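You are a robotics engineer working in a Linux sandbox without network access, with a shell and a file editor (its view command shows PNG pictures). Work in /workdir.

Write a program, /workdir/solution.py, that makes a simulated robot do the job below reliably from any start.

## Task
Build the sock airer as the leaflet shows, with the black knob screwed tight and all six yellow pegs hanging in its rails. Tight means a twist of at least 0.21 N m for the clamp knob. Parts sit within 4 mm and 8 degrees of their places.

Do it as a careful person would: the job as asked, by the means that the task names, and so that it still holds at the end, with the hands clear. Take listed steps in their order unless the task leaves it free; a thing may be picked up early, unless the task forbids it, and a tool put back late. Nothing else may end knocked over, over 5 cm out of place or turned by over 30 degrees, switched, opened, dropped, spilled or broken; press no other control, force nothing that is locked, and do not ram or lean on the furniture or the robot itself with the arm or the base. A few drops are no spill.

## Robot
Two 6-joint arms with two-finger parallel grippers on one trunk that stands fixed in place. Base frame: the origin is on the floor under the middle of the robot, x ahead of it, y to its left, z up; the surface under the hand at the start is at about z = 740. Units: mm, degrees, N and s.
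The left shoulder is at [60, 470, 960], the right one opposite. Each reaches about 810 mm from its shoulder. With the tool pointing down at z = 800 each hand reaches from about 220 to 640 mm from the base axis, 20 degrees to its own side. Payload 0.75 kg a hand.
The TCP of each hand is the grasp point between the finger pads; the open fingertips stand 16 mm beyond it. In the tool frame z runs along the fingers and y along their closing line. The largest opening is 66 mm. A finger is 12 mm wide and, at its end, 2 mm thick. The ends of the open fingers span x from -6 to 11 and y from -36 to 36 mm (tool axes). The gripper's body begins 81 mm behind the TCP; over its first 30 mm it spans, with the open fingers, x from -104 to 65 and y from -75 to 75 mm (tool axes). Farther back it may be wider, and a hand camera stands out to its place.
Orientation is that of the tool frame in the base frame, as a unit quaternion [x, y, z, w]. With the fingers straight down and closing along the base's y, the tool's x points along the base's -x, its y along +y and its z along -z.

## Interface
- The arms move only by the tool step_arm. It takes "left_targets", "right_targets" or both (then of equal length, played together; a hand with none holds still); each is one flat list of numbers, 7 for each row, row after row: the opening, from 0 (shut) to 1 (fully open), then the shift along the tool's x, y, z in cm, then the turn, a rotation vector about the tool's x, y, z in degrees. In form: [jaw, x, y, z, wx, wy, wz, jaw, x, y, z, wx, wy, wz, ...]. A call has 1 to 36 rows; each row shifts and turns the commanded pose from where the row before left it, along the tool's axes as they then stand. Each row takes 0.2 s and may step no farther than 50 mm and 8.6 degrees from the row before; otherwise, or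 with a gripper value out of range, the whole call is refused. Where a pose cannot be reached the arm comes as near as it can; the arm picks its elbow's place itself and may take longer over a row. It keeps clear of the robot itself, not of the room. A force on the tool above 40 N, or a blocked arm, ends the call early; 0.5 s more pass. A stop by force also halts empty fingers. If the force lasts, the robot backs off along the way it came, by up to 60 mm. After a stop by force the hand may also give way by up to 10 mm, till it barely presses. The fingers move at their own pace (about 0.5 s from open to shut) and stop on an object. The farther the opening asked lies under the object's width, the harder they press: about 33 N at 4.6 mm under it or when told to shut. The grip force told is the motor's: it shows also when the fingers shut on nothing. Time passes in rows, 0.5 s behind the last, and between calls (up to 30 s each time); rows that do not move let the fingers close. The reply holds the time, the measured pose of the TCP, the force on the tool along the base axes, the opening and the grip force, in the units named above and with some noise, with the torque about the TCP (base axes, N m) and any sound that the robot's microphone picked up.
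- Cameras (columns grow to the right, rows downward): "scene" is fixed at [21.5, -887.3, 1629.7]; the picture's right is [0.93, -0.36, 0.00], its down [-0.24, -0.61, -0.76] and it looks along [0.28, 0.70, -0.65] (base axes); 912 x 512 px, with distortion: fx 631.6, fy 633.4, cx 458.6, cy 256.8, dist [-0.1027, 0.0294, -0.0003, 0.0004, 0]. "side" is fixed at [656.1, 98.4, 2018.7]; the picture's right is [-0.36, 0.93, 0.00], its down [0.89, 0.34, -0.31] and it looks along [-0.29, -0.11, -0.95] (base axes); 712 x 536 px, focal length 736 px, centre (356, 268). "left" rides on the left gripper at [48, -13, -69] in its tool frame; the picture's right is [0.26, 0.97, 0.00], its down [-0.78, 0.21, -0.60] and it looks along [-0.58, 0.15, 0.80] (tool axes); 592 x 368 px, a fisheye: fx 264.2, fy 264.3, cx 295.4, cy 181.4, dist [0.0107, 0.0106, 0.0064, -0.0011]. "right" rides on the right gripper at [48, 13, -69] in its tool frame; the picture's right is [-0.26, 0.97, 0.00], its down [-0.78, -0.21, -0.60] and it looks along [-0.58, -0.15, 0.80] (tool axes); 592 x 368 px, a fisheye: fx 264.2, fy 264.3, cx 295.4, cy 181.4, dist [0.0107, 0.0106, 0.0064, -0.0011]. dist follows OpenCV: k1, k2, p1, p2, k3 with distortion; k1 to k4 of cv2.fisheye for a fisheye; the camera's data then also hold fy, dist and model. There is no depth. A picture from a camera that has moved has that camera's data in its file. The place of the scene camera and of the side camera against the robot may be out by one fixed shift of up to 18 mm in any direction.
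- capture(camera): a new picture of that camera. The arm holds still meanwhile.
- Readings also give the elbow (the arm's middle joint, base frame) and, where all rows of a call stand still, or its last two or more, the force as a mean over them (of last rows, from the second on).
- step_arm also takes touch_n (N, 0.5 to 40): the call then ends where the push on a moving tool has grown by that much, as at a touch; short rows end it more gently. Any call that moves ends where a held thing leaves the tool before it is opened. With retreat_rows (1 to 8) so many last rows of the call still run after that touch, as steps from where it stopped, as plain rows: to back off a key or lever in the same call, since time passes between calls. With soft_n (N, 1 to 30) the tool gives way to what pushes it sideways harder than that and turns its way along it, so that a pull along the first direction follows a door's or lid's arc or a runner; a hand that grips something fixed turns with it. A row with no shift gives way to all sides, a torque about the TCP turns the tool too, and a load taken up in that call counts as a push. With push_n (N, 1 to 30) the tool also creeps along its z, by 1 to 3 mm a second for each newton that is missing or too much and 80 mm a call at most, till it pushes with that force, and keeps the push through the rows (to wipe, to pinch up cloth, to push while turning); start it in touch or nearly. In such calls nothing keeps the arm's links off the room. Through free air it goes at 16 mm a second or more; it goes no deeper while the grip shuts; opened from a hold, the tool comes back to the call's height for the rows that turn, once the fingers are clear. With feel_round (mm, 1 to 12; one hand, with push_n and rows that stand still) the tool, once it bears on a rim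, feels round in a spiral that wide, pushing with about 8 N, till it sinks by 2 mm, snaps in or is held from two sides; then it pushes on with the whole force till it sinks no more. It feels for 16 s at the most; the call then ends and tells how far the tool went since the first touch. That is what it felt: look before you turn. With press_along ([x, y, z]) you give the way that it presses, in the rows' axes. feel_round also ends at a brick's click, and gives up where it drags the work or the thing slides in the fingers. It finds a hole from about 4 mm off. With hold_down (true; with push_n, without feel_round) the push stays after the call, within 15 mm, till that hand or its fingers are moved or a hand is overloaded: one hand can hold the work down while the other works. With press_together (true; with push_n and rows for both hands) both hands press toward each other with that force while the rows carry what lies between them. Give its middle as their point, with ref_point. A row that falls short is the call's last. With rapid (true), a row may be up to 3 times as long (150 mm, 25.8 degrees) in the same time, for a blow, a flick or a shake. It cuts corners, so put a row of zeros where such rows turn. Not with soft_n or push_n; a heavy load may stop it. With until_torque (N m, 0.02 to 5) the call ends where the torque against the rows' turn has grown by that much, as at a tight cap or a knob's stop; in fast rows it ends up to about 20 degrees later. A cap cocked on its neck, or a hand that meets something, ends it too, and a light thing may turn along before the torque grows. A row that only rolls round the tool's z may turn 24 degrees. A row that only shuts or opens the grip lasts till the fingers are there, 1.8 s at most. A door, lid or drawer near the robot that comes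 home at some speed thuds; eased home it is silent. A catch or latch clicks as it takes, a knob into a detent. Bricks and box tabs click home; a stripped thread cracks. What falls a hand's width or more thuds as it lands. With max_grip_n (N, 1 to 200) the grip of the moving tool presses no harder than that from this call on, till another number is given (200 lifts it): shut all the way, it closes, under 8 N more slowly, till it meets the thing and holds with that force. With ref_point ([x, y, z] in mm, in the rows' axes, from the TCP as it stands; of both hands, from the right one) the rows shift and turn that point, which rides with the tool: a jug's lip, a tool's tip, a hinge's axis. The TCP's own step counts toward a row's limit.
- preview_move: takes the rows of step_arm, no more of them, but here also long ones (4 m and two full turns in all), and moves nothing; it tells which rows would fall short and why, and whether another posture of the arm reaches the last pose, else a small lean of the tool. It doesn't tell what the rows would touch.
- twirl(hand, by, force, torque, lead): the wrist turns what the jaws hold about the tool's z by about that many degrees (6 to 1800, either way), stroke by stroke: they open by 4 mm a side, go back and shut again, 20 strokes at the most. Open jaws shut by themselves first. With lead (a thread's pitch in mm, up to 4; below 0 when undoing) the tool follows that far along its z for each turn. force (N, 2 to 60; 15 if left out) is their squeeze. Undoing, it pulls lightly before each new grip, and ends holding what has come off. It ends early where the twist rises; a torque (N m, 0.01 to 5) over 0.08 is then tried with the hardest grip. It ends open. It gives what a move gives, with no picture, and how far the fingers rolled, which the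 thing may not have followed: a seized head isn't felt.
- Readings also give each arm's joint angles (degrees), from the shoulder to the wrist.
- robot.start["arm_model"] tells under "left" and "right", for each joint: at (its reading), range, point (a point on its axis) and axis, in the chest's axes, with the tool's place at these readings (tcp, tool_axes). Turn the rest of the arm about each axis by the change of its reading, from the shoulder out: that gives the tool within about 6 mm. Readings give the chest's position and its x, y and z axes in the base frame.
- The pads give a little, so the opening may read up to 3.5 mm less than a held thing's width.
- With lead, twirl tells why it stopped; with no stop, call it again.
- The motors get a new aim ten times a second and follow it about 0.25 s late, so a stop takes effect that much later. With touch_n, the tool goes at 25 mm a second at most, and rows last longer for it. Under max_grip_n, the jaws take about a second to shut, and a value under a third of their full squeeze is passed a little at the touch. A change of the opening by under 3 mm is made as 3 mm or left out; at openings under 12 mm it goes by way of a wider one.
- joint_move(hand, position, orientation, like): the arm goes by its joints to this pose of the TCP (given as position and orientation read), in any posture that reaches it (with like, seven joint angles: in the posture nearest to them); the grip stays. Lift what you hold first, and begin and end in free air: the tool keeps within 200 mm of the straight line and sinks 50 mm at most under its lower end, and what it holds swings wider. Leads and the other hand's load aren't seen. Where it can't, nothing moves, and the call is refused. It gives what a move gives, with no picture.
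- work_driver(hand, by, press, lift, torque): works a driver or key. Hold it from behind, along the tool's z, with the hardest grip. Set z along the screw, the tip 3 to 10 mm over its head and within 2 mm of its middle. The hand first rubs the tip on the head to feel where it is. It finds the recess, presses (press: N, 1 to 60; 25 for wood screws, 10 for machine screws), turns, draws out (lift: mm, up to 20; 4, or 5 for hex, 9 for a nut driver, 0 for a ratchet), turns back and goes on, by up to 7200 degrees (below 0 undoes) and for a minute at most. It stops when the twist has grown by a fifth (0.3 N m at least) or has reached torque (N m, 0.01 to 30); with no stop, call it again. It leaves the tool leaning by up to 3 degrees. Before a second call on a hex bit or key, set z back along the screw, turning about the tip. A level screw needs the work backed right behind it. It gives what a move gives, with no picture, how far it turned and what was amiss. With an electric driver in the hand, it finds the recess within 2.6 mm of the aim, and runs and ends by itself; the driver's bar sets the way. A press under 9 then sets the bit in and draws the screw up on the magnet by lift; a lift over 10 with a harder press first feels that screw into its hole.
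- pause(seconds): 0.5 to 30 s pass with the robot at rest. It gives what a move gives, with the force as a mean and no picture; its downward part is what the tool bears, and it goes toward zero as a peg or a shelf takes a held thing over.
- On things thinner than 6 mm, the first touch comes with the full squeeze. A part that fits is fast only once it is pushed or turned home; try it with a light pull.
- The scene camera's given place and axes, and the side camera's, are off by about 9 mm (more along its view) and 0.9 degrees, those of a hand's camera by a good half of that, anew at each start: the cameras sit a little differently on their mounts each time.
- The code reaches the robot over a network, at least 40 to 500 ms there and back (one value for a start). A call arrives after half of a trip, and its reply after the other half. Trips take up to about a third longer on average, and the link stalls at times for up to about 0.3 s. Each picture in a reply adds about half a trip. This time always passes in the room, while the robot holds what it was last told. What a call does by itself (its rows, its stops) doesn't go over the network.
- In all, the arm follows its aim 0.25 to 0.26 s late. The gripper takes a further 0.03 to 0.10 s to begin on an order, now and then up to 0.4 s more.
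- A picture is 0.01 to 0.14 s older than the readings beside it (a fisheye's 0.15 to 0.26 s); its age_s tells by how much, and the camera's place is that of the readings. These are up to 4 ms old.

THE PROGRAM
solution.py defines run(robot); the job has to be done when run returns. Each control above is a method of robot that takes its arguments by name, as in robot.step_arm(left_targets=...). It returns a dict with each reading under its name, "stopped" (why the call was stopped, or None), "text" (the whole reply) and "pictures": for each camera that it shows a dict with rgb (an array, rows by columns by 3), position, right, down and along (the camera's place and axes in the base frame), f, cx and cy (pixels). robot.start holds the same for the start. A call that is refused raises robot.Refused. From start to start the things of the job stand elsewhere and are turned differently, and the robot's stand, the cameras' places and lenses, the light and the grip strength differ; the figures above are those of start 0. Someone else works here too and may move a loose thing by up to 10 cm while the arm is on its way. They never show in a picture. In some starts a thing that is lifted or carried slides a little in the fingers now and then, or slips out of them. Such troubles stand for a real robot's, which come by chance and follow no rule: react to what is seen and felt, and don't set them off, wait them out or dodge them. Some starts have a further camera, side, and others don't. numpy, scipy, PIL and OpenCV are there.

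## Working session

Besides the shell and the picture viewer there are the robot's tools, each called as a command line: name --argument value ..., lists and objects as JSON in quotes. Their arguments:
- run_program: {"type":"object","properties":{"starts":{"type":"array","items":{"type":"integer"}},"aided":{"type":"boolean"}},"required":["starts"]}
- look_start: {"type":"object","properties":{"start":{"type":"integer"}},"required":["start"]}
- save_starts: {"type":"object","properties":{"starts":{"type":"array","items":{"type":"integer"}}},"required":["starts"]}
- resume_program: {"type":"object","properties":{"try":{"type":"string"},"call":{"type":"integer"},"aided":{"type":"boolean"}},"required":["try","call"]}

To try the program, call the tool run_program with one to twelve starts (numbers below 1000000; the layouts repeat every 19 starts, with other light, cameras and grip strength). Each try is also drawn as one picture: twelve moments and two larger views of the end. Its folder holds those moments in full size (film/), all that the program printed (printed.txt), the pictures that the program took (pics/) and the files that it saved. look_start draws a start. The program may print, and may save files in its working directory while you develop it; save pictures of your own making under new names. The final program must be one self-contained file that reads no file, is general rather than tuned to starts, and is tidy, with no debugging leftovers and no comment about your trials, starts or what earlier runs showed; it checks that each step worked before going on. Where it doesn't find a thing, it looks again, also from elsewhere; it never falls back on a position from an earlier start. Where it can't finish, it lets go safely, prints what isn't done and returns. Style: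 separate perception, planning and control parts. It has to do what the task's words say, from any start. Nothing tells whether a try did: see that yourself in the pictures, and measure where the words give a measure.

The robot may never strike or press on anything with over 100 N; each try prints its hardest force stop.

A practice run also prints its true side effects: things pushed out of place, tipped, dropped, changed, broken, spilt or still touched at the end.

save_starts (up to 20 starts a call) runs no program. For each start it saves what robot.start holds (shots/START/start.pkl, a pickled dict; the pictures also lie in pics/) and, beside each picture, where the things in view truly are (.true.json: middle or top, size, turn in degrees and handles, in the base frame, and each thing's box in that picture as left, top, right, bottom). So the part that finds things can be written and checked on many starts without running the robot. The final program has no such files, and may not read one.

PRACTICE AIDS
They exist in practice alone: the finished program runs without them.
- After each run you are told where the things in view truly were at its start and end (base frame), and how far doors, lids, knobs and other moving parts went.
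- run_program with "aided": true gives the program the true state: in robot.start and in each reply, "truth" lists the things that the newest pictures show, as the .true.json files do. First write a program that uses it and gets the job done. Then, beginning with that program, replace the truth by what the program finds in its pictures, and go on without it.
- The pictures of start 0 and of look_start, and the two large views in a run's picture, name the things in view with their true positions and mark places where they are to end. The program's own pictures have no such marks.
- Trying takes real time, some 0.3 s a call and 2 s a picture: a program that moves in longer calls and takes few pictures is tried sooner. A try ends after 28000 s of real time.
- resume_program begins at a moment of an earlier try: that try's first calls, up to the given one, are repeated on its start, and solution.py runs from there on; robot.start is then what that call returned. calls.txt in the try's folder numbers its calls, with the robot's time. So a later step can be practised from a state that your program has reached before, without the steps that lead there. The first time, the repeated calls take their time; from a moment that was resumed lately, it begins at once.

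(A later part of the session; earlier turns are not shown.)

```bash
cd /workdir; cat src/d_finding.py src/d_watching.py
```

```text
# ======================================================================================
# Perception: colours, calibration, and finding the things on the table
# ======================================================================================

COLOURS = ("other", "table", "clear", "plain", "black", "wood", "yellow", "red", "blue")
TABLE_BOUNDS = np.array([[180.0, -600.0], [780.0, 600.0]])
TABLE_DEPTH = 520.0
LEAFLET_WIDTH, LEAFLET_SLOPE = 420.0, 1.8
PLATFORM_FRONT, PLATFORM_TOP = 195.0, 836.0


def tints(view):
    """For each pixel: log ratios of red and of blue to green, and the log brightness."""
    logs = np.log(cv2.GaussianBlur(view.image, (0, 0), 0.9) + 8)
    return logs[..., 0] - logs[..., 1], logs[..., 2] - logs[..., 1], logs[..., 1]


def label_colours(views):
    """Gives each view a picture of colour names, judged against the table's own colour."""
    grid = np.stack(np.meshgrid(np.arange(300, 580, 8.0), np.arange(-400, 400, 8.0), [TABLE_Z]), -1).reshape(-1, 3)
    for model in dict.fromkeys(view.model for view in views):
        own = [(view, view.cells(view.project(grid))) for view in views if view.model is model]
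        ground = np.concatenate([np.stack(tints(view), -1)[cells][~view.hidden[cells]] for view, cells in own])
        table = np.percentile(ground, 35, axis=0)
        for width in (0.12, 0.08, 0.06, 0.06):
            table = np.median(ground[(np.abs(ground - table) < [width, 2.5 * width, 9]).all(1)], axis=0)
        for view, _ in own:
            red, blue, light = (part - level for part, level in zip(tints(view), table))
            rules = {"blue": (blue > 0.25) & (blue - red > 0.4),
                     "red": (red > 0.58) & (blue > -0.4),
                     "yellow": (red > 0.07) & (blue < -0.12 - 1.15 * red),
                     "wood": red > 0.21,
                     "black": (light < -0.45) & (red + 0.4 * blue > 0.075),
                     "plain": red + 0.15 * blue > 0.075,
                     "other": (red < -0.25) | (blue < -0.3),
                     "clear": red < -0.035}
            view.labels = np.select(list(rules.values()), [COLOURS.index(name) for name in rules],
                                    COLOURS.index("table")).astype(np.uint8)


def colour_spots(view, colour, height, least, most):
    """Rays to the middles of whole patches of one colour with a fitting area (mm2)."""
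    count, labels = cv2.connectedComponents((view.labels == COLOURS.index(colour)).astype(np.uint8))
    cut = labels[cv2.dilate(view.hidden.astype(np.uint8), np.ones((3, 3), np.uint8)) > 0]
    spots = []
    for label in np.setdiff1d(np.nonzero(np.bincount(labels.ravel()) > 30)[0], np.append(cut, 0)):
        rays = view.rays(np.argwhere(labels == label)[:, ::-1])
        dips = np.maximum(-(rays @ view.camera[2, :3]), 0.2)
        area = len(rays) * ((view.camera[2, 3] - TABLE_Z - height) / dips.mean() / view.focal[0]) ** 2
        if dips.mean() > 0.5 and least < area < most:
            spots.append(unit((rays / dips[:, None] ** 4).sum(0)))
    return spots


def calibrate_roughly(views):
    """First fit of the arms' errors: red, blue and yellow spots must agree between the views."""
    marks = (("red", 12, 2500, 9000), ("blue", 7, 900, 4500), ("yellow", 38, 200, 1400))
    spots = [(i, k, ray, TABLE_Z + mark[1]) for i, view in enumerate(views) for k, mark in enumerate(marks)
             for ray in colour_spots(view, *mark)]
    index, kind, rays, heights = (np.array(column) for column in zip(*spots))
    a, b = np.nonzero(np.triu((kind[:, None] == kind) & (index[:, None] != index)))
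    models = list(dict.fromkeys(view.model for view in views))

    def differences(x):
        for model, part in zip(models, x.reshape(len(models), 9)):
            model.errors[:9] = part * ARM_SPREADS[:9]
        cameras = np.array([view.model.camera(view.joints) for view in views])[index]
        ways = (cameras[:, :3, :3] @ rays[:, :, None])[..., 0]
        places = cameras[:, :2, 3] + ways[:, :2] * ((heights - cameras[:, 2, 3]) / ways[:, 2])[:, None]
        return places[a] - places[b]

    x = np.zeros(9 * len(models))
    for spread in np.geomspace(50, 4, 16):
        misfit = differences(x)
        slopes = np.stack([(differences(x + nudge) - misfit) / 0.01 for nudge in 0.01 * np.eye(len(x))], -1)
        trust = np.where(kind[a] == 2, 0.5 * (spread < 20), 1.0)
        weights = trust * np.exp(-(misfit ** 2).sum(1) / (2 * spread ** 2)) / max(spread / 2, 4) ** 2
        x -= np.linalg.solve(np.einsum("n,nij,nik->jk", weights, slopes, slopes) + np.eye(len(x)),
                             np.einsum("n,nij,ni->j", weights, slopes, misfit) + x)
    differences(x)
    for view in views:
        view.place()


class Votes:
    """For each cell of the space over the table, the share of views that see each colour there."""

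    def __init__(self, views, step, height, ignored=()):
        self.step = step
        self.origin = np.append(TABLE_BOUNDS[0], TABLE_Z + step / 2)
        axes = [np.arange(low, high, step) for low, high in zip(self.origin, [*TABLE_BOUNDS[1], TABLE_Z + height])]
        self.points = np.stack(np.meshgrid(*map(np.float32, axes), indexing="ij"), -1)
        points = self.points.reshape(-1, 3)
        votes = np.zeros((len(COLOURS), len(points)), np.float32)
        for view in views:
            hidden = view.hidden | view.covered_by(hull for thing in ignored for hull in thing.hulls())
            for some in np.array_split(np.arange(len(points)), 40):
                local = carry(inverse(view.camera).astype(np.float32), points[some])
                cells = view.cells(view.pixels(local))
                votes[view.labels[cells], some] += ~hidden[cells] * (350 / np.maximum(length(local), 300)) ** 3
        votes /= votes.sum(0) + 0.2
        self.shares = votes.reshape(len(COLOURS), *self.points.shape[:3])

    def share(self, *colours):
        return sum(self.shares[COLOURS.index(colour)] for colour in colours)

    def best_poses(self, kind, taken, count):
        """Resting poses whose inside shows the thing's colour and whose surroundings do not."""
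        shape = SHAPES[kind]
        empty = np.minimum(self.share("table", "clear") * 2.5, 1)
        own = self.share(*shape.looks())
        inside, outside = (own, -own) if shape.colour == "clear" else (own - empty, (empty - own) / 2)
        seeds = ndimage.uniform_filter(inside[:, :, 2], 3) > 0.15
        seeds = np.argwhere(seeds)
        seeds = seeds[(seeds % (2 if shape.radius > 60 else 1) == 0).all(1)]
        for thing in taken:
            seeds = seeds[thing.distance(self.points[seeds[:, 0], seeds[:, 1], 2]) > 3]
        pad = int(shape.radius / self.step) + 6
        inside, outside = (np.pad(volume, ((pad, pad), (pad, pad), (0, 0))) for volume in (inside, outside))
        strides = np.array(inside.strides) // inside.itemsize
        rng = np.random.default_rng(0)
        body, halo = (rng.permutation(shape.cloud(max(3.5, shape.radius / 40), *bounds)) for bounds in ((-99, -2), (7, 13)))
        found = []
        for way, rest in enumerate(resting_poses(kind)):
            sweep = 360 / len(symmetries(kind)) if way == 0 else 360
            poses = turn("z", np.arange(0, sweep, np.clip(250 / shape.radius, 2, 15))) @ rest
            scores = np.zeros((len(poses), len(seeds)))
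            for volume, cloud in ((inside, body), (outside, halo)):
                heights = carry(rest, cloud)[:, 2] - TABLE_Z
                cloud = cloud[(heights > 1) & (heights < self.step * volume.shape[2] - 1)][:90]
                for score, cells in zip(scores, np.round((carry(poses, cloud) - self.origin * Z) / self.step).astype(int)):
                    score += volume.ravel()[((seeds + pad) @ strides[:2])[:, None] + cells @ strides].mean(1)
            best = scores.argmax(0)
            found += [(score - 0.05 * (way > 0), way, seed, poses[k]) for score, seed, k in zip(scores.max(0), seeds, best)]
        chosen = []
        for score, way, seed, pose in sorted(found, key=lambda entry: -entry[0]):
            if len(chosen) == count or score < 0.25:
                break
            if all(way != other or length(seed - place) * self.step > 22 for _, other, place, _ in chosen):
                chosen.append((score, way, seed, shift(*self.points[seed[0], seed[1], 0, :2]) @ pose))
        return [(score, pose) for score, _, _, pose in chosen]


def best_views(views, thing, count):
    """The views that show most of the thing."""
    seen = [EdgeSamples.of(view, thing, []).worth.sum() for view in views]
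    return [views[k] for k in np.argsort(seen)[::-1][:count]]


def fit_resting(views, thing, others):
    """Fits a thing that lies on the table, tries its other ways to stand, and returns the support."""
    tries = []
    schedule = (7, 5, 4, 3, 2, 1.5, 1) if thing.kind == "cover" else (3, 2, 1.5, 1)
    for pose in look_alikes(thing):
        trial = Thing(thing.kind, pose)
        support = adjust(views, {trial: lying_freedom(trial, 5, 12)}, schedule, screens=others, view_spreads=STILL)
        tries.append((support[trial] - 0.08 * (trial.pose[2, 2] < -0.9), trial.pose))
    support, thing.pose = max(tries, key=lambda entry: entry[0])
    return support


def look_alikes(thing):
    """Poses that colours alone cannot tell from the thing's own."""
    if thing.kind == "base":
        return thing.pose @ turn("z", [0, 30, 60])
    if thing.kind == "peg" and abs(thing.pose[2, 2]) > 0.9:
        return thing.pose @ turn("z", np.arange(0, 180, 30))
    if thing.kind in ("peg", "white rail", "red rail"):
        rests = [rest for rest in resting_poses(thing.kind) if thing.kind != "peg" or abs(rest[2, 2]) < 0.9]
        axis = 2 if thing.kind == "peg" else 0
        return [shift(*thing.middle()[:2]) @ turn("z", heading(thing.pose[:3, axis]) - heading(rest[:3, axis])) @ rest
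                for rest in rests]
    return [thing.pose]


def overlaps(a, b):
    return (b.distance(carry(a.pose, a.shape.cloud(max(4.0, a.shape.radius / 20), -99, -1))) < -5).any()


def find_things(views, kinds, known, ignored=()):
    """Finds things of the given kinds (one for each mention) beside those already known."""
    if not kinds:
        return []
    votes = Votes(views, 4.0, 108, ignored)
    found = []
    for kind in [kind for kind in SEARCH_ORDER if kind in kinds]:
        wanted, rated = kinds.count(kind), []
        others = known + found
        candidates = votes.best_poses(kind, others, wanted + 3)
        if kind == "post":
            candidates = [(1.2, block.pose @ shift(z=6)) for block in others if block.kind == "post block"] + candidates
        for score, pose in candidates:
            if score > min(candidates[:wanted], key=lambda entry: entry[0])[0] - 0.25:
                thing = Thing(kind, pose)
                support = fit_resting(best_views(views, thing, 6), thing, others)
                rated.append((score + 1.5 * support, thing, score, support))
        TRACE("candidates", kind, [(r[1].middle()[:2].round().tolist(), round(float(r[2]), 2), round(float(r[3]), 2)) for r in rated])
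        for _, thing, _, support in sorted(rated, key=lambda entry: -entry[0]):
            rivals = [other for other in known + found if (kind, other.kind) != ("post", "post block")]
            if wanted and support > (0.15 if kind == "cover" else 0.38) and not any(overlaps(thing, other) for other in rivals):
                found.append(thing)
                wanted -= 1
    return found


SEARCH_ORDER = ("base", "hub", "disc", "red rail", "white rail", "peg block", "post block", "post", "peg", "knob", "cover")
FURNISHINGS = ["peg block", "post block", "cover"]


def calibrate(views):
    """Finds both arms' errors from the survey's pictures."""
    adjust(views, {}, (7, 6, 5, 4, 3, 2, 1, 1), calibrate=True)
    label_colours(views)
    calibrate_roughly(views)
    marks = find_things(views, ["base", "hub", "disc", "red rail", "white rail", "peg block", "post block"], [])
    adjust(views, {thing: lying_freedom(thing, 20, 5) for thing in marks}, (4, 3, 2.5, 2, 1.5, 1, 1), calibrate=True)


class Ground:
    """The table's outline and the heights of whatever stands on it apart from the known things."""

    def __init__(self, views, known):
        votes = Votes(views, 6.0, 280, ignored=known)
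        self.step, self.origin = votes.step, votes.origin[:2]
        bare = votes.share("table", "clear")
        top = cv2.morphologyEx((bare[:, :, 0] > 0.6).astype(np.uint8), cv2.MORPH_OPEN, np.ones((5, 5), np.uint8))
        self.table = cv2.fillConvexPoly(np.zeros_like(top), cv2.convexHull(cv2.findNonZero(top)), 1) > 0
        filled = bare < 0.12
        foot = filled[:, :, 1] & (votes.share(*COLOURS)[:, :, 1] > 0.6) & ndimage.binary_erosion(self.table, iterations=3, border_value=1)
        foot = ndimage.binary_dilation(ndimage.binary_opening(foot, np.ones((2, 2))))
        filled = ndimage.binary_dilation(filled, np.ones((3, 3, 1)))
        self.heights = foot * np.cumprod(filled[:, :, 1:], axis=2).sum(2) * self.step + foot * self.step
        self.wall = self.origin[0] + self.step * np.nonzero(self.table.any(1))[0][0] + TABLE_DEPTH
        self.fill_in()

    def fill_in(self):
        """Thin things are thicker than they seem, and what is as wide as a leaflet slopes back like one."""
        labels, count = ndimage.label(self.heights)
        for label in range(1, count + 1):
            patch = labels == label
            if patch.sum() * self.step ** 2 < 900:
                self.heights[ndimage.binary_dilation(patch)] = self.heights[patch].max()
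            if patch.any(0).sum() * self.step > LEAFLET_WIDTH / 2:
                depth = np.cumsum(np.cumsum(patch, axis=0) > 0, axis=0) * self.step
                self.heights = np.where(depth > 0, np.minimum(depth * LEAFLET_SLOPE, 280), self.heights)
        solid = self.heights[..., None] > np.arange(60) * self.step
        self.free = (ndimage.distance_transform_edt(~solid, self.step) - self.step / 2).astype(np.float32)

    def strangers(self):
        """The middles of the small things that were not recognised."""
        labels, count = ndimage.label(self.heights)
        patches = [np.argwhere(labels == label) for label in range(1, count + 1)]
        return [np.append(self.origin + self.step * cells.mean(0), TABLE_Z + 20) for cells in patches if len(cells) * self.step ** 2 < 9000]

    def cells(self, points):
        cells = (points - [*(self.origin - self.step / 2), TABLE_Z]) / self.step
        return tuple(np.clip(cells, 0, np.array(self.free.shape) - 1).astype(int).T)

    def distance(self, points):
        """Distance of points from the table, the robot's platform, the wall and the unknown things."""
        x, _, z = points.T
        platform = np.hypot(np.maximum(x - PLATFORM_FRONT, 0), np.maximum(z - PLATFORM_TOP, 0))
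        return np.minimum(np.minimum(self.free[self.cells(points)], z - TABLE_Z + 1), np.minimum(platform, self.wall - x))


# ======================================================================================
# Perception: taking stock of the table, and close looks at single things
# ======================================================================================

WIDE, NARROW, EXACT = (7, 5, 4, 3, 2, 1.5, 1, 1), (4, 3, 2, 1.5, 1, 1), (2, 1.5, 1)
CLOSE_SPREADS = np.array([1.5, 1.5, 1.2, 0.25, 0.25, 0.25])
SURE, DOUBTFUL = 0.55, 0.33


def still_there(views, things, tower):
    """Those of the things that the pictures show where they were."""
    def support(thing):
        slack = freedom(thing, shift(*thing.middle()), [3, 3, 0, 0, 0, 4])
        return adjust(best_views(views, thing, 6), {thing: slack}, NARROW, screens=things + tower, view_spreads=STILL)[thing]

    supports = [support(thing) for thing in things]
    TRACE("still there", [(thing.kind, round(found, 2)) for thing, found in zip(things, supports)])
    return [thing for thing, found in zip(things, supports) if found > (0.12 if thing.kind == "cover" else 0.5)]


def settle_all(views, things, tower):
    """Fits the things on the table and the arms' errors together, twice trying the things' other ways to lie."""
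    lying = [thing for thing in things if thing.lowest() < TABLE_Z + 8]
    for _ in range(2):
        adjust(views, {thing: lying_freedom(thing, 5, 5) for thing in lying}, (2.5, 1.5, 1, 1), screens=tower, calibrate=True)
        for thing in lying:
            if thing.kind in KIT:
                fit_resting(best_views(views, thing, 6), thing, [other for other in things + tower if other is not thing])


def best_fit(views, thing, guesses, slack, screens=(), schedule=NARROW):
    """Fits a thing from each of some first guesses. Keeps the best pose and returns its support."""
    fits = []
    for rank, pose in enumerate(guesses):
        thing.pose = pose
        support = adjust(views, {thing: slack(thing)}, schedule, screens=screens, view_spreads=STILL)[thing]
        fits.append((support - 0.02 * (rank > 0), thing.pose))
    support, thing.pose = max(fits, key=lambda fit: fit[0])
    return support


def see_loose(view, thing, screens):
    """Fits a loose thing in a close picture and returns the support."""
    def slack(fitted):
        return freedom(fitted, shift(*fitted.middle()), [4, 4, 0.5, 0.2, 0.2, 8])

    first = Thing(thing.kind, thing.pose)
    others = [other for other in screens if other is not thing]
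    is_standing_peg = thing.kind == "peg" and abs(first.pose[2, 2]) > 0.9
    support = best_fit([view], thing, first.pose @ turn("z", [0, 90] if is_standing_peg else [0]), slack, others, WIDE)
    if support < SURE:
        moves = likely_moves([view], [first], others, shift(*first.middle()), [14, 14, 0, 0, 0, 15])
        guesses = moves[:2, None] @ first.pose @ turn("z", range(0, 180, 30)) if is_standing_peg else moves @ first.pose
        support = best_fit([view], thing, [thing.pose, *guesses.reshape(-1, 4, 4)], slack, others)
    return support


def see_held(view, load):
    """Fits a thing whose pose is given in the tool frame, hides it in the picture and returns the support."""
    def slack(fitted):
        return freedom(fitted, pad, [1.5, 0.5, 1.5, 0.7, 3, 1])

    pad, first = view.tool @ shift(*PAD), Thing(load.kind, view.tool @ load.pose)
    held = copy.copy(first)
    support = best_fit([view], held, [first.pose], slack)
    if support < SURE:
        slips = likely_moves([view], [first], [], pad, [8, 0, 10, 0, 28, 0])
        support = best_fit([view], held, [held.pose, *(slips @ first.pose)], slack)
    before, load.pose = load.pose, inverse(view.tool) @ held.pose
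    TRACE("load", load.kind, support, to_twist(inverse(shift(*PAD)) @ load.pose @ inverse(before) @ shift(*PAD)))
    view.hidden |= view.covered_by(held.hulls())
    return support


def shown(view, things, screens):
    """How much of each thing's outline lies open to a view."""
    return np.array([EdgeSamples.of(view, thing, [*things, *screens]).worth.sum() for thing in things])


def fit_tower(views, parts, screens, schedule):
    """Fits the cameras and the parts built so far, and returns each one's support.

    The whole may shift and turn on the table, the post rocks in its socket, and each part may turn about it.
    """
    base = parts[0]
    socket = base.pose @ shift(z=(POST_SEAT + SOCKET_TOP) / 2)
    own = {part: freedom(part, part.pose, [0, 0, 0, 0, 0, 1]) for part in parts}
    joined = {part: freedom(part, socket, [1, 1, 0, 0.7 * (part is not base), 0.7 * (part is not base), 2]) for part in parts}
    return np.array(list(adjust(views, own, schedule, joined, screens, CLOSE_SPREADS).values()))


def stack_of(tower):
    return [tower[index] for index in range(KNOB + 1) if index in tower]


def tower_in_sight(views, tower, screens):
    """For each part of the stack, how much the views can tell of the tower by it."""
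    parts = stack_of(tower)
    return sum(shown(view, parts, screens) for view in views) * [4 if "rail" in part.kind else 1 for part in parts]


def see_tower(views, tower, screens, schedule, reach=(12, 24)):
    """Fits the tower and returns the support. If that is poor, it searches so many mm and degrees around."""
    def place(poses):
        for part, pose in zip(parts, poses):
            part.pose = pose

    def fit(poses, widths):
        place(poses)
        support = np.average(fit_tower(views, parts, screens, widths), weights=weights)
        return support, [part.pose for part in parts], [(view.camera, view.tool) for view in views]

    parts, weights = stack_of(tower), tower_in_sight(views, tower, screens) + 1e-3
    axis = shift(*parts[0].pose[:2, 3], TABLE_Z)
    plans = np.array([part.pose for part in AIRER[:len(parts)]])
    yaws = np.array([heading((part.pose @ inverse(plan))[:3, 0]) for part, plan in zip(parts, plans)])
    shared = yaws[min(len(parts) - 1, KIT.index("white rail"))]
    play = [6] + [1.5] * (len(parts) - 1)
    first = axis @ turn("z", shared + np.clip((yaws - shared + 180) % 360 - 180, np.negative(play), play)) @ plans
    best = fit(first, schedule)
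    if best[0] < SURE:
        place(first)
        for view in views:
            view.place()
        moves = likely_moves(views, parts[:5], screens, axis, [reach[0], reach[0], 0, 0, 0, reach[1]])
        other = max((fit(move @ first, NARROW) for move in moves), key=lambda entry: entry[0])
        best = other if other[0] > max(best[0] + 0.06, SURE - 0.1) else best
    support, poses, cameras = best
    place(poses if support > DOUBTFUL else first)
    for view, placing in zip(views, cameras):
        view.camera, view.tool = placing
    for index in tower:
        if KIT[index] == "peg":
            tower[index].pose = tower[HOLDERS[index]].pose @ within_holder(index)
    return support


def see_detail(view, thing, point, radius, screens):
    """Fits only the edges of a thing near a point. Returns the thing's pose by those, and their support."""
    def slack(fitted):
        return freedom(fitted, pose_of(fitted.pose[:3, :3], point), [1, 1, 0.2, 0.1, 0.1, 1])

    detail = thing.around(point, radius)
    support = best_fit([view], detail, [detail.pose], slack, [other for other in screens if other is not thing])
    return detail.pose, support


def see_lift(views, part, seated, highest, screens):
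    """How far above the pose `seated` the pictures show a part, and the support for that."""
    def slack(fitted):
        return freedom(fitted, fitted.pose, [0.4, 0.4, 1.5, 0.7, 0.7, 2])

    support = best_fit(views, part, seated @ shift(z=np.arange(0, highest + 5, 4.0)), slack, screens, EXACT)
    return (inverse(seated) @ part.pose)[2, 3], support


def colour_share(views, thing, screens):
    """How much of the thing's open surface the pictures show in its colour."""
    points, own = carry(thing.pose, thing.shape.cloud(3.0, -99, -2)), [COLOURS.index(name) for name in thing.shape.looks()]
    hits = [np.zeros(3)]
    for view in views:
        cells = view.cells(view.project(points))
        hidden = [blocked(view.camera[:3, 3], points, other, 0.5) for other in screens if other is not thing]
        hits.append(np.isin(view.labels[cells], own)[~np.any([view.hidden[cells], *hidden], 0)])
    return np.concatenate(hits).mean()
```

```bash
cd /workdir; cat src/e_planning.py src/e_world.py
```

```text
# ======================================================================================
# Planning: room for the arm, and paths
# ======================================================================================

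PATH_ROOM = 16.0
TRAVEL_PER_DEGREE = np.array([9, 9, 7, 3.5, 3.5, 2.2])


def box_points(low, high, step):
    """Points on the surface of a box, at most `step` apart."""
    axes = [np.linspace(a, b, int(np.ceil((b - a) / step)) + 1) for a, b in zip(low, high)]
    grid = np.stack(np.meshgrid(*axes), -1).reshape(-1, 3)
    return grid[((grid == low) | (grid == high)).any(1)]


@functools.cache
def gripper_spheres(side, opening):
    """Centres and radii of spheres that cover a gripper, in the tool frame."""
    pieces = []
    for back in (0, 5, 10, 16, 23, 31, 41, 52, 66, 82):
        taper = min(back, 52)
        cut = box_points((-1.5 - 0.352 * taper, opening / 2 + 0.095 * back, 16 - back),
                         (9 + 0.2 * taper, opening / 2 + 2 + 0.67 * taper, 16 - back), 6 + back / 4)
        pieces += [(cut * [1, s, 1], 2 + back / 14) for s in (1, -1)]
    camera_y = -13 if side == "left" else 13
    pieces += [(box_points((-28, -63, -113), (28, 63, -93), 22), 18),
               (box_points((-92, -18, -118), (-45, 18, -93), 22), 18),
               (box_points((42, camera_y - 10, -100), (56, camera_y + 10, -76), 22), 18),
               (np.outer([-135, -165, -200], Z), 46)]
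    return np.concatenate([c for c, _ in pieces]), np.concatenate([np.full(len(c), r) for c, r in pieces])


class Obstacles:
    """Everything that the arm has to keep off."""

    def __init__(self, things, ground):
        self.things, self.ground = list(things), ground

    def plus(self, *things):
        return Obstacles([*self.things, *things], self.ground)

    def without(self, *things):
        return Obstacles([thing for thing in self.things if thing not in things], self.ground)

    def clearance(self, centres, radii):
        """For each set of spheres (... x n x 3), the least gap to an obstacle, up to PATH_ROOM."""
        points = centres.reshape(-1, 3)
        reach = np.broadcast_to(radii + PATH_ROOM, centres.shape[:-1]).ravel()
        free = np.minimum(self.ground.distance(points), reach)
        x, y, z = points.T.copy()
        for thing in self.things:
            corners = carry(thing.pose, thing.shape.corners)
            middle, half = (corners.max(0) + corners.min(0)) / 2, np.ptp(corners, axis=0) / 2
            near = np.nonzero(z - reach < middle[2] + half[2])[0]
            near = near[np.abs(y[near] - middle[1]) < half[1] + reach[near]]
            near = near[np.abs(x[near] - middle[0]) < half[0] + reach[near]]
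            free[near] = np.minimum(free[near], thing.distance(points[near]))
        return (free.reshape(centres.shape[:-1]) - radii).min(-1)


class FloorRoom:
    """A map of how far each place on the table is from its edges and from what stands on or over it."""

    def __init__(self, obstacles):
        self.step, self.origin = obstacles.ground.step, obstacles.ground.origin
        free = (obstacles.ground.table & ~ndimage.binary_dilation(obstacles.ground.heights, iterations=4)).astype(np.uint8)
        for hull in (hull for thing in obstacles.things for hull in thing.hulls()):
            cells = np.round((hull[:, :2] - self.origin) / self.step).astype(np.int32)
            cv2.fillConvexPoly(free, cv2.convexHull(cells[:, ::-1].copy()), 0)
        self.room = (ndimage.distance_transform_edt(np.pad(free, 1))[1:-1, 1:-1] - 0.5) * self.step

    def at(self, points):
        cells = (points[..., :2] - self.origin) / self.step
        return ndimage.map_coordinates(self.room, cells.reshape(-1, 2).T, order=1).reshape(cells.shape[:-1])

    def places(self, least, stride):
        """Places with at least that much room, on every `stride`-th cell."""
        return self.origin + np.argwhere(self.room[::stride, ::stride] >= least) * stride * self.step


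class Body:
    """Spheres that cover an arm's forearm, its gripper and the thing that it holds."""

    def __init__(self, model, opening, load=None):
        self.model = model
        self.centres, self.radii = gripper_spheres(model.side, round(opening))
        if load is not None:
            points = carry(load.pose, load.shape.edges[::2, 0])
            self.centres = np.concatenate([self.centres, points])
            self.radii = np.append(self.radii, np.full(len(points), 2.0))

    def spheres(self, joints):
        elbow, _, tool = self.model.frames(joints)
        forearm = carry(elbow, np.outer(np.linspace(60, FOREARM, 7), X))
        return np.concatenate([carry(tool, self.centres), forearm], -2), np.append(self.radii, np.full(7, 42.0))

    def clearance(self, obstacles, joints):
        return obstacles.clearance(*self.spheres(joints))


def travel(a, b):
    """Roughly how far the gripper moves between two sets of joint angles."""
    return length((b - a) * TRAVEL_PER_DEGREE)


def plan_path(body, obstacles, start, goal):
    """Joint angles at the corners of a clear path, or None. Near its ends it may be tighter."""
    ends = np.array([start, goal])
    end_room = body.clearance(obstacles, ends)
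    end_spheres = body.spheres(ends)[0][:, :-7:10]

    def are_clear(joints, room):
        centres, radii = body.spheres(joints)
        away = length(centres[:, None, :-7:10] - end_spheres).mean(-1)
        needed = np.minimum((end_room - 1.5 + away * room / 60).min(-1), room - 0.5)
        return obstacles.clearance(centres, radii) >= needed

    @functools.cache
    def is_joined(a, b, room):
        steps = np.linspace(nodes[a], nodes[b], int(travel(nodes[a], nodes[b]) / 9) + 2)
        return are_clear(steps[2::5], room).all() and are_clear(steps, room).all()

    def search(room):
        queue, reached = [(0.0, 0.0, [0])], set()
        for _ in range(1500):
            if not queue:
                break
            _, so_far, route = heapq.heappop(queue)
            node = route[-1]
            if node in reached or (node and not is_joined(route[-2], node, room)):
                continue
            if node == 1:
                return nodes[route]
            reached.add(node)
            costs = so_far + travel(nodes[node], nodes) + 40
            for other, outlook in enumerate(costs + 1.3 * travel(nodes, goal)):
                if other not in reached:
                    heapq.heappush(queue, (outlook, costs[other], route + [other]))
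        return None

    if end_room[1] < end_room[0]:
        path = plan_path(body, obstacles, goal, start)
        return None if path is None else path[::-1]
    rng, tools = np.random.default_rng(0), body.model.tool(ends)
    rises = [body.model.joints(shift(z=[30, 70, 130]) @ tool) for tool in tools]
    folds = [end + np.outer([4, 10, 20], fold) for end in ends for fold in ([0, -1, 0, 0, 0, 0], [0, -1.5, 1.2, 0, 0, 0])]
    nodes, fresh = ends, np.concatenate(rises + folds)
    for room, spread in ((PATH_ROOM, 8), (PATH_ROOM, 16), (PATH_ROOM, 28), (11, 12), (11, 20), (7, 12), (7, 30), (7, 20)):
        fresh = fresh[joint_margin(fresh) > 0]
        nodes = np.concatenate([nodes, fresh[are_clear(fresh, room)]])
        path = search(room)
        if path is not None:
            return path
        along = np.clip(rng.uniform(-0.3, 1.3, (30, 1)), 0, 1)
        between = start + (goal - start) * along + spread * (rng.normal(size=(30, 6)) * [0.6, 0.6, 1, 1, 1, 1.5] - [0, 0.6, 0, 0, 0, 0])
        beside = [body.model.joints(shift(*(5 * spread * (rng.normal(size=(15, 3)) + 0.7 * Z)).T) @ tool) for tool in tools]
        fresh = np.concatenate([between, *beside])
    return None


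def straight_path(model, start, goal, step=10.0):
    """Joint angles along the straight way between two poses of the tool."""
    twist = to_twist(inverse(start) @ goal)
    count = int(max(length(twist[:3]), 4 * length(twist[3:])) / step) + 1
    return model.joints(np.array([start @ from_twist(twist * k / count) for k in range(1, count + 1)]))


class Seat:
    """The place of the airer's part number `index`, fixed to the part that takes it."""

    def __init__(self, index, anchor, relative):
        self.index, self.kind, self.anchor, self.relative = index, KIT[index], anchor, relative

    def pose(self, lift=0.0):
        return self.anchor.pose @ self.relative @ shift(z=lift)


class World:
    """What is known of the table: its ground, the things that are not in a hand, and what is built.

    `tower` maps numbers of the airer's parts to things; `site` is where its base is to stand.
    """

    def __init__(self, things, ground):
        self.things, self.ground = things, ground
        self.tower, self.site, self.is_tight = {}, None, False

    def obstacles(self):
        return Obstacles(self.things, self.ground)

    def foreseen(self, index):
        """The obstacles, apart from loose parts, when the turn of that part of the airer has come."""
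        return self.obstacles().without(*self.loose()).plus(*[self.planned(k) for k in self.open_places() if k < index])

    def loose(self, *kinds):
        return [thing for thing in self.things if thing.kind in (kinds or KIT) and thing not in self.tower.values()]

    def missing(self, kinds):
        return list((collections.Counter(kinds) - collections.Counter(thing.kind for thing in self.things)).elements())

    def open_places(self, *kinds):
        return [index for index, kind in enumerate(KIT) if index not in self.tower and kind in (kinds or KIT)]

    def planned(self, index):
        """A part of the airer where it is going to be."""
        return Thing(KIT[index], (self.tower[0].pose if self.tower else self.site) @ AIRER[index].pose)

    def seats(self, index):
        """The seats of a part, one for each way round that it can go."""
        holder, ways = HOLDERS[index], symmetries(KIT[index])
        anchor = self.tower.get(holder) or self.planned(holder)
        return [Seat(index, anchor, within_holder(index) @ way) for way in ways[::len(ways) // 8 or 1]]

    def add(self, thing, seat):
        """Counts a thing as built in."""
        thing.pose = seat.anchor.pose @ within_holder(seat.index)
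        self.tower[seat.index] = thing


def is_home(kind, lift):
    """Whether a part that far above its seat is as deep in as it goes without turning."""
    return lift < (ENTRY[kind] - 1 if kind == "knob" else 3.5)


def find_tower(views, world):
    """Fits the tower anew; if it is not near its old place, its base is looked for everywhere."""
    def fit(reach):
        best = sorted(views, key=lambda view: -tower_in_sight([view], world.tower, []).sum())[:6]
        return see_tower(best, world.tower, world.loose(), WIDE, reach)

    if fit((12, 24)) < 0.5:
        for base in find_things(views, ["base"], []):
            moved = shift(*(base.pose - world.tower[0].pose)[:2, 3])
            for part in world.tower.values():
                part.pose = moved @ part.pose
            fit((3, 90))
    for view in views:
        view.place()


def see_in_seat(views, world, index):
    """The part that the pictures show in or just above a seat, and its lift; (None, inf) if there is none."""
    known = world.tower.get(index)
    seated = known.pose if known else world.seats(index)[0].pose()
    part, screens = Thing(KIT[index], seated), [other for other in world.tower.values() if other is not known]
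    views = best_views(views, part, 4)
    for highest in (0, ENTRY[part.kind]):
        lift, support = see_lift(views, part, seated, highest, screens)
        TRACE("in seat", index, lift, support, colour_share(views, part, screens))
        if support + colour_share(views, part, screens) / 2 > 0.68:
            return part, lift
    return None, np.inf


def check_seats(views, world):
    """Counts as built what the pictures show at home in its seat. A part that is stuck above its seat counts as loose."""
    def check(index):
        part, lift = see_in_seat(views, world, index)
        if part and is_home(part.kind, lift):
            world.tower.setdefault(index, Thing(part.kind, part.pose @ shift(z=-lift)))
        else:
            world.tower.pop(index, None)
            loose.extend([part] if part and all(length(part.middle() - other.middle()) > 20 for other in loose) else [])
        if index == KNOB and lift > 3.5:
            world.is_tight = False
        return index in world.tower

    loose = [thing for thing in world.things if thing not in world.tower.values() and thing.lowest() < TABLE_Z + 60]
    any(check(index) for index in range(min(len(stack_of(world.tower)), KNOB), 0, -1))
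    for index in range(KNOB + 1, len(KIT)):
        if HOLDERS[index] in world.tower:
            check(index)
        else:
            world.tower.pop(index, None)
    world.things = [*world.tower.values(), *loose]


def survey(views, world):
    """Brings what is known of the table up to date with pictures of all of it."""
    label_colours(views)
    if world.tower:
        find_tower(views, world)
        check_seats(views, world)
    if len(world.tower) == 1:
        world.tower = {}
    tower = list(world.tower.values())
    world.things = tower + still_there(views, [thing for thing in world.things if thing not in tower], tower)
    world.things += find_things(views, world.missing(KIT + FURNISHINGS), world.things, tower[1:])
    world.things += find_things(views, world.missing(KIT), world.things, world.things)
    settle_all(views, [thing for thing in world.things if thing not in tower], tower)
    world.ground = Ground(views, world.things)
    TRACE("stock", sorted(world.tower), world.missing(KIT + FURNISHINGS), [(t.kind, t.middle().round().tolist(), round(heading(t.pose[:3, 0])), round(float(t.pose[2, 2]), 1)) for t in world.loose()])
```

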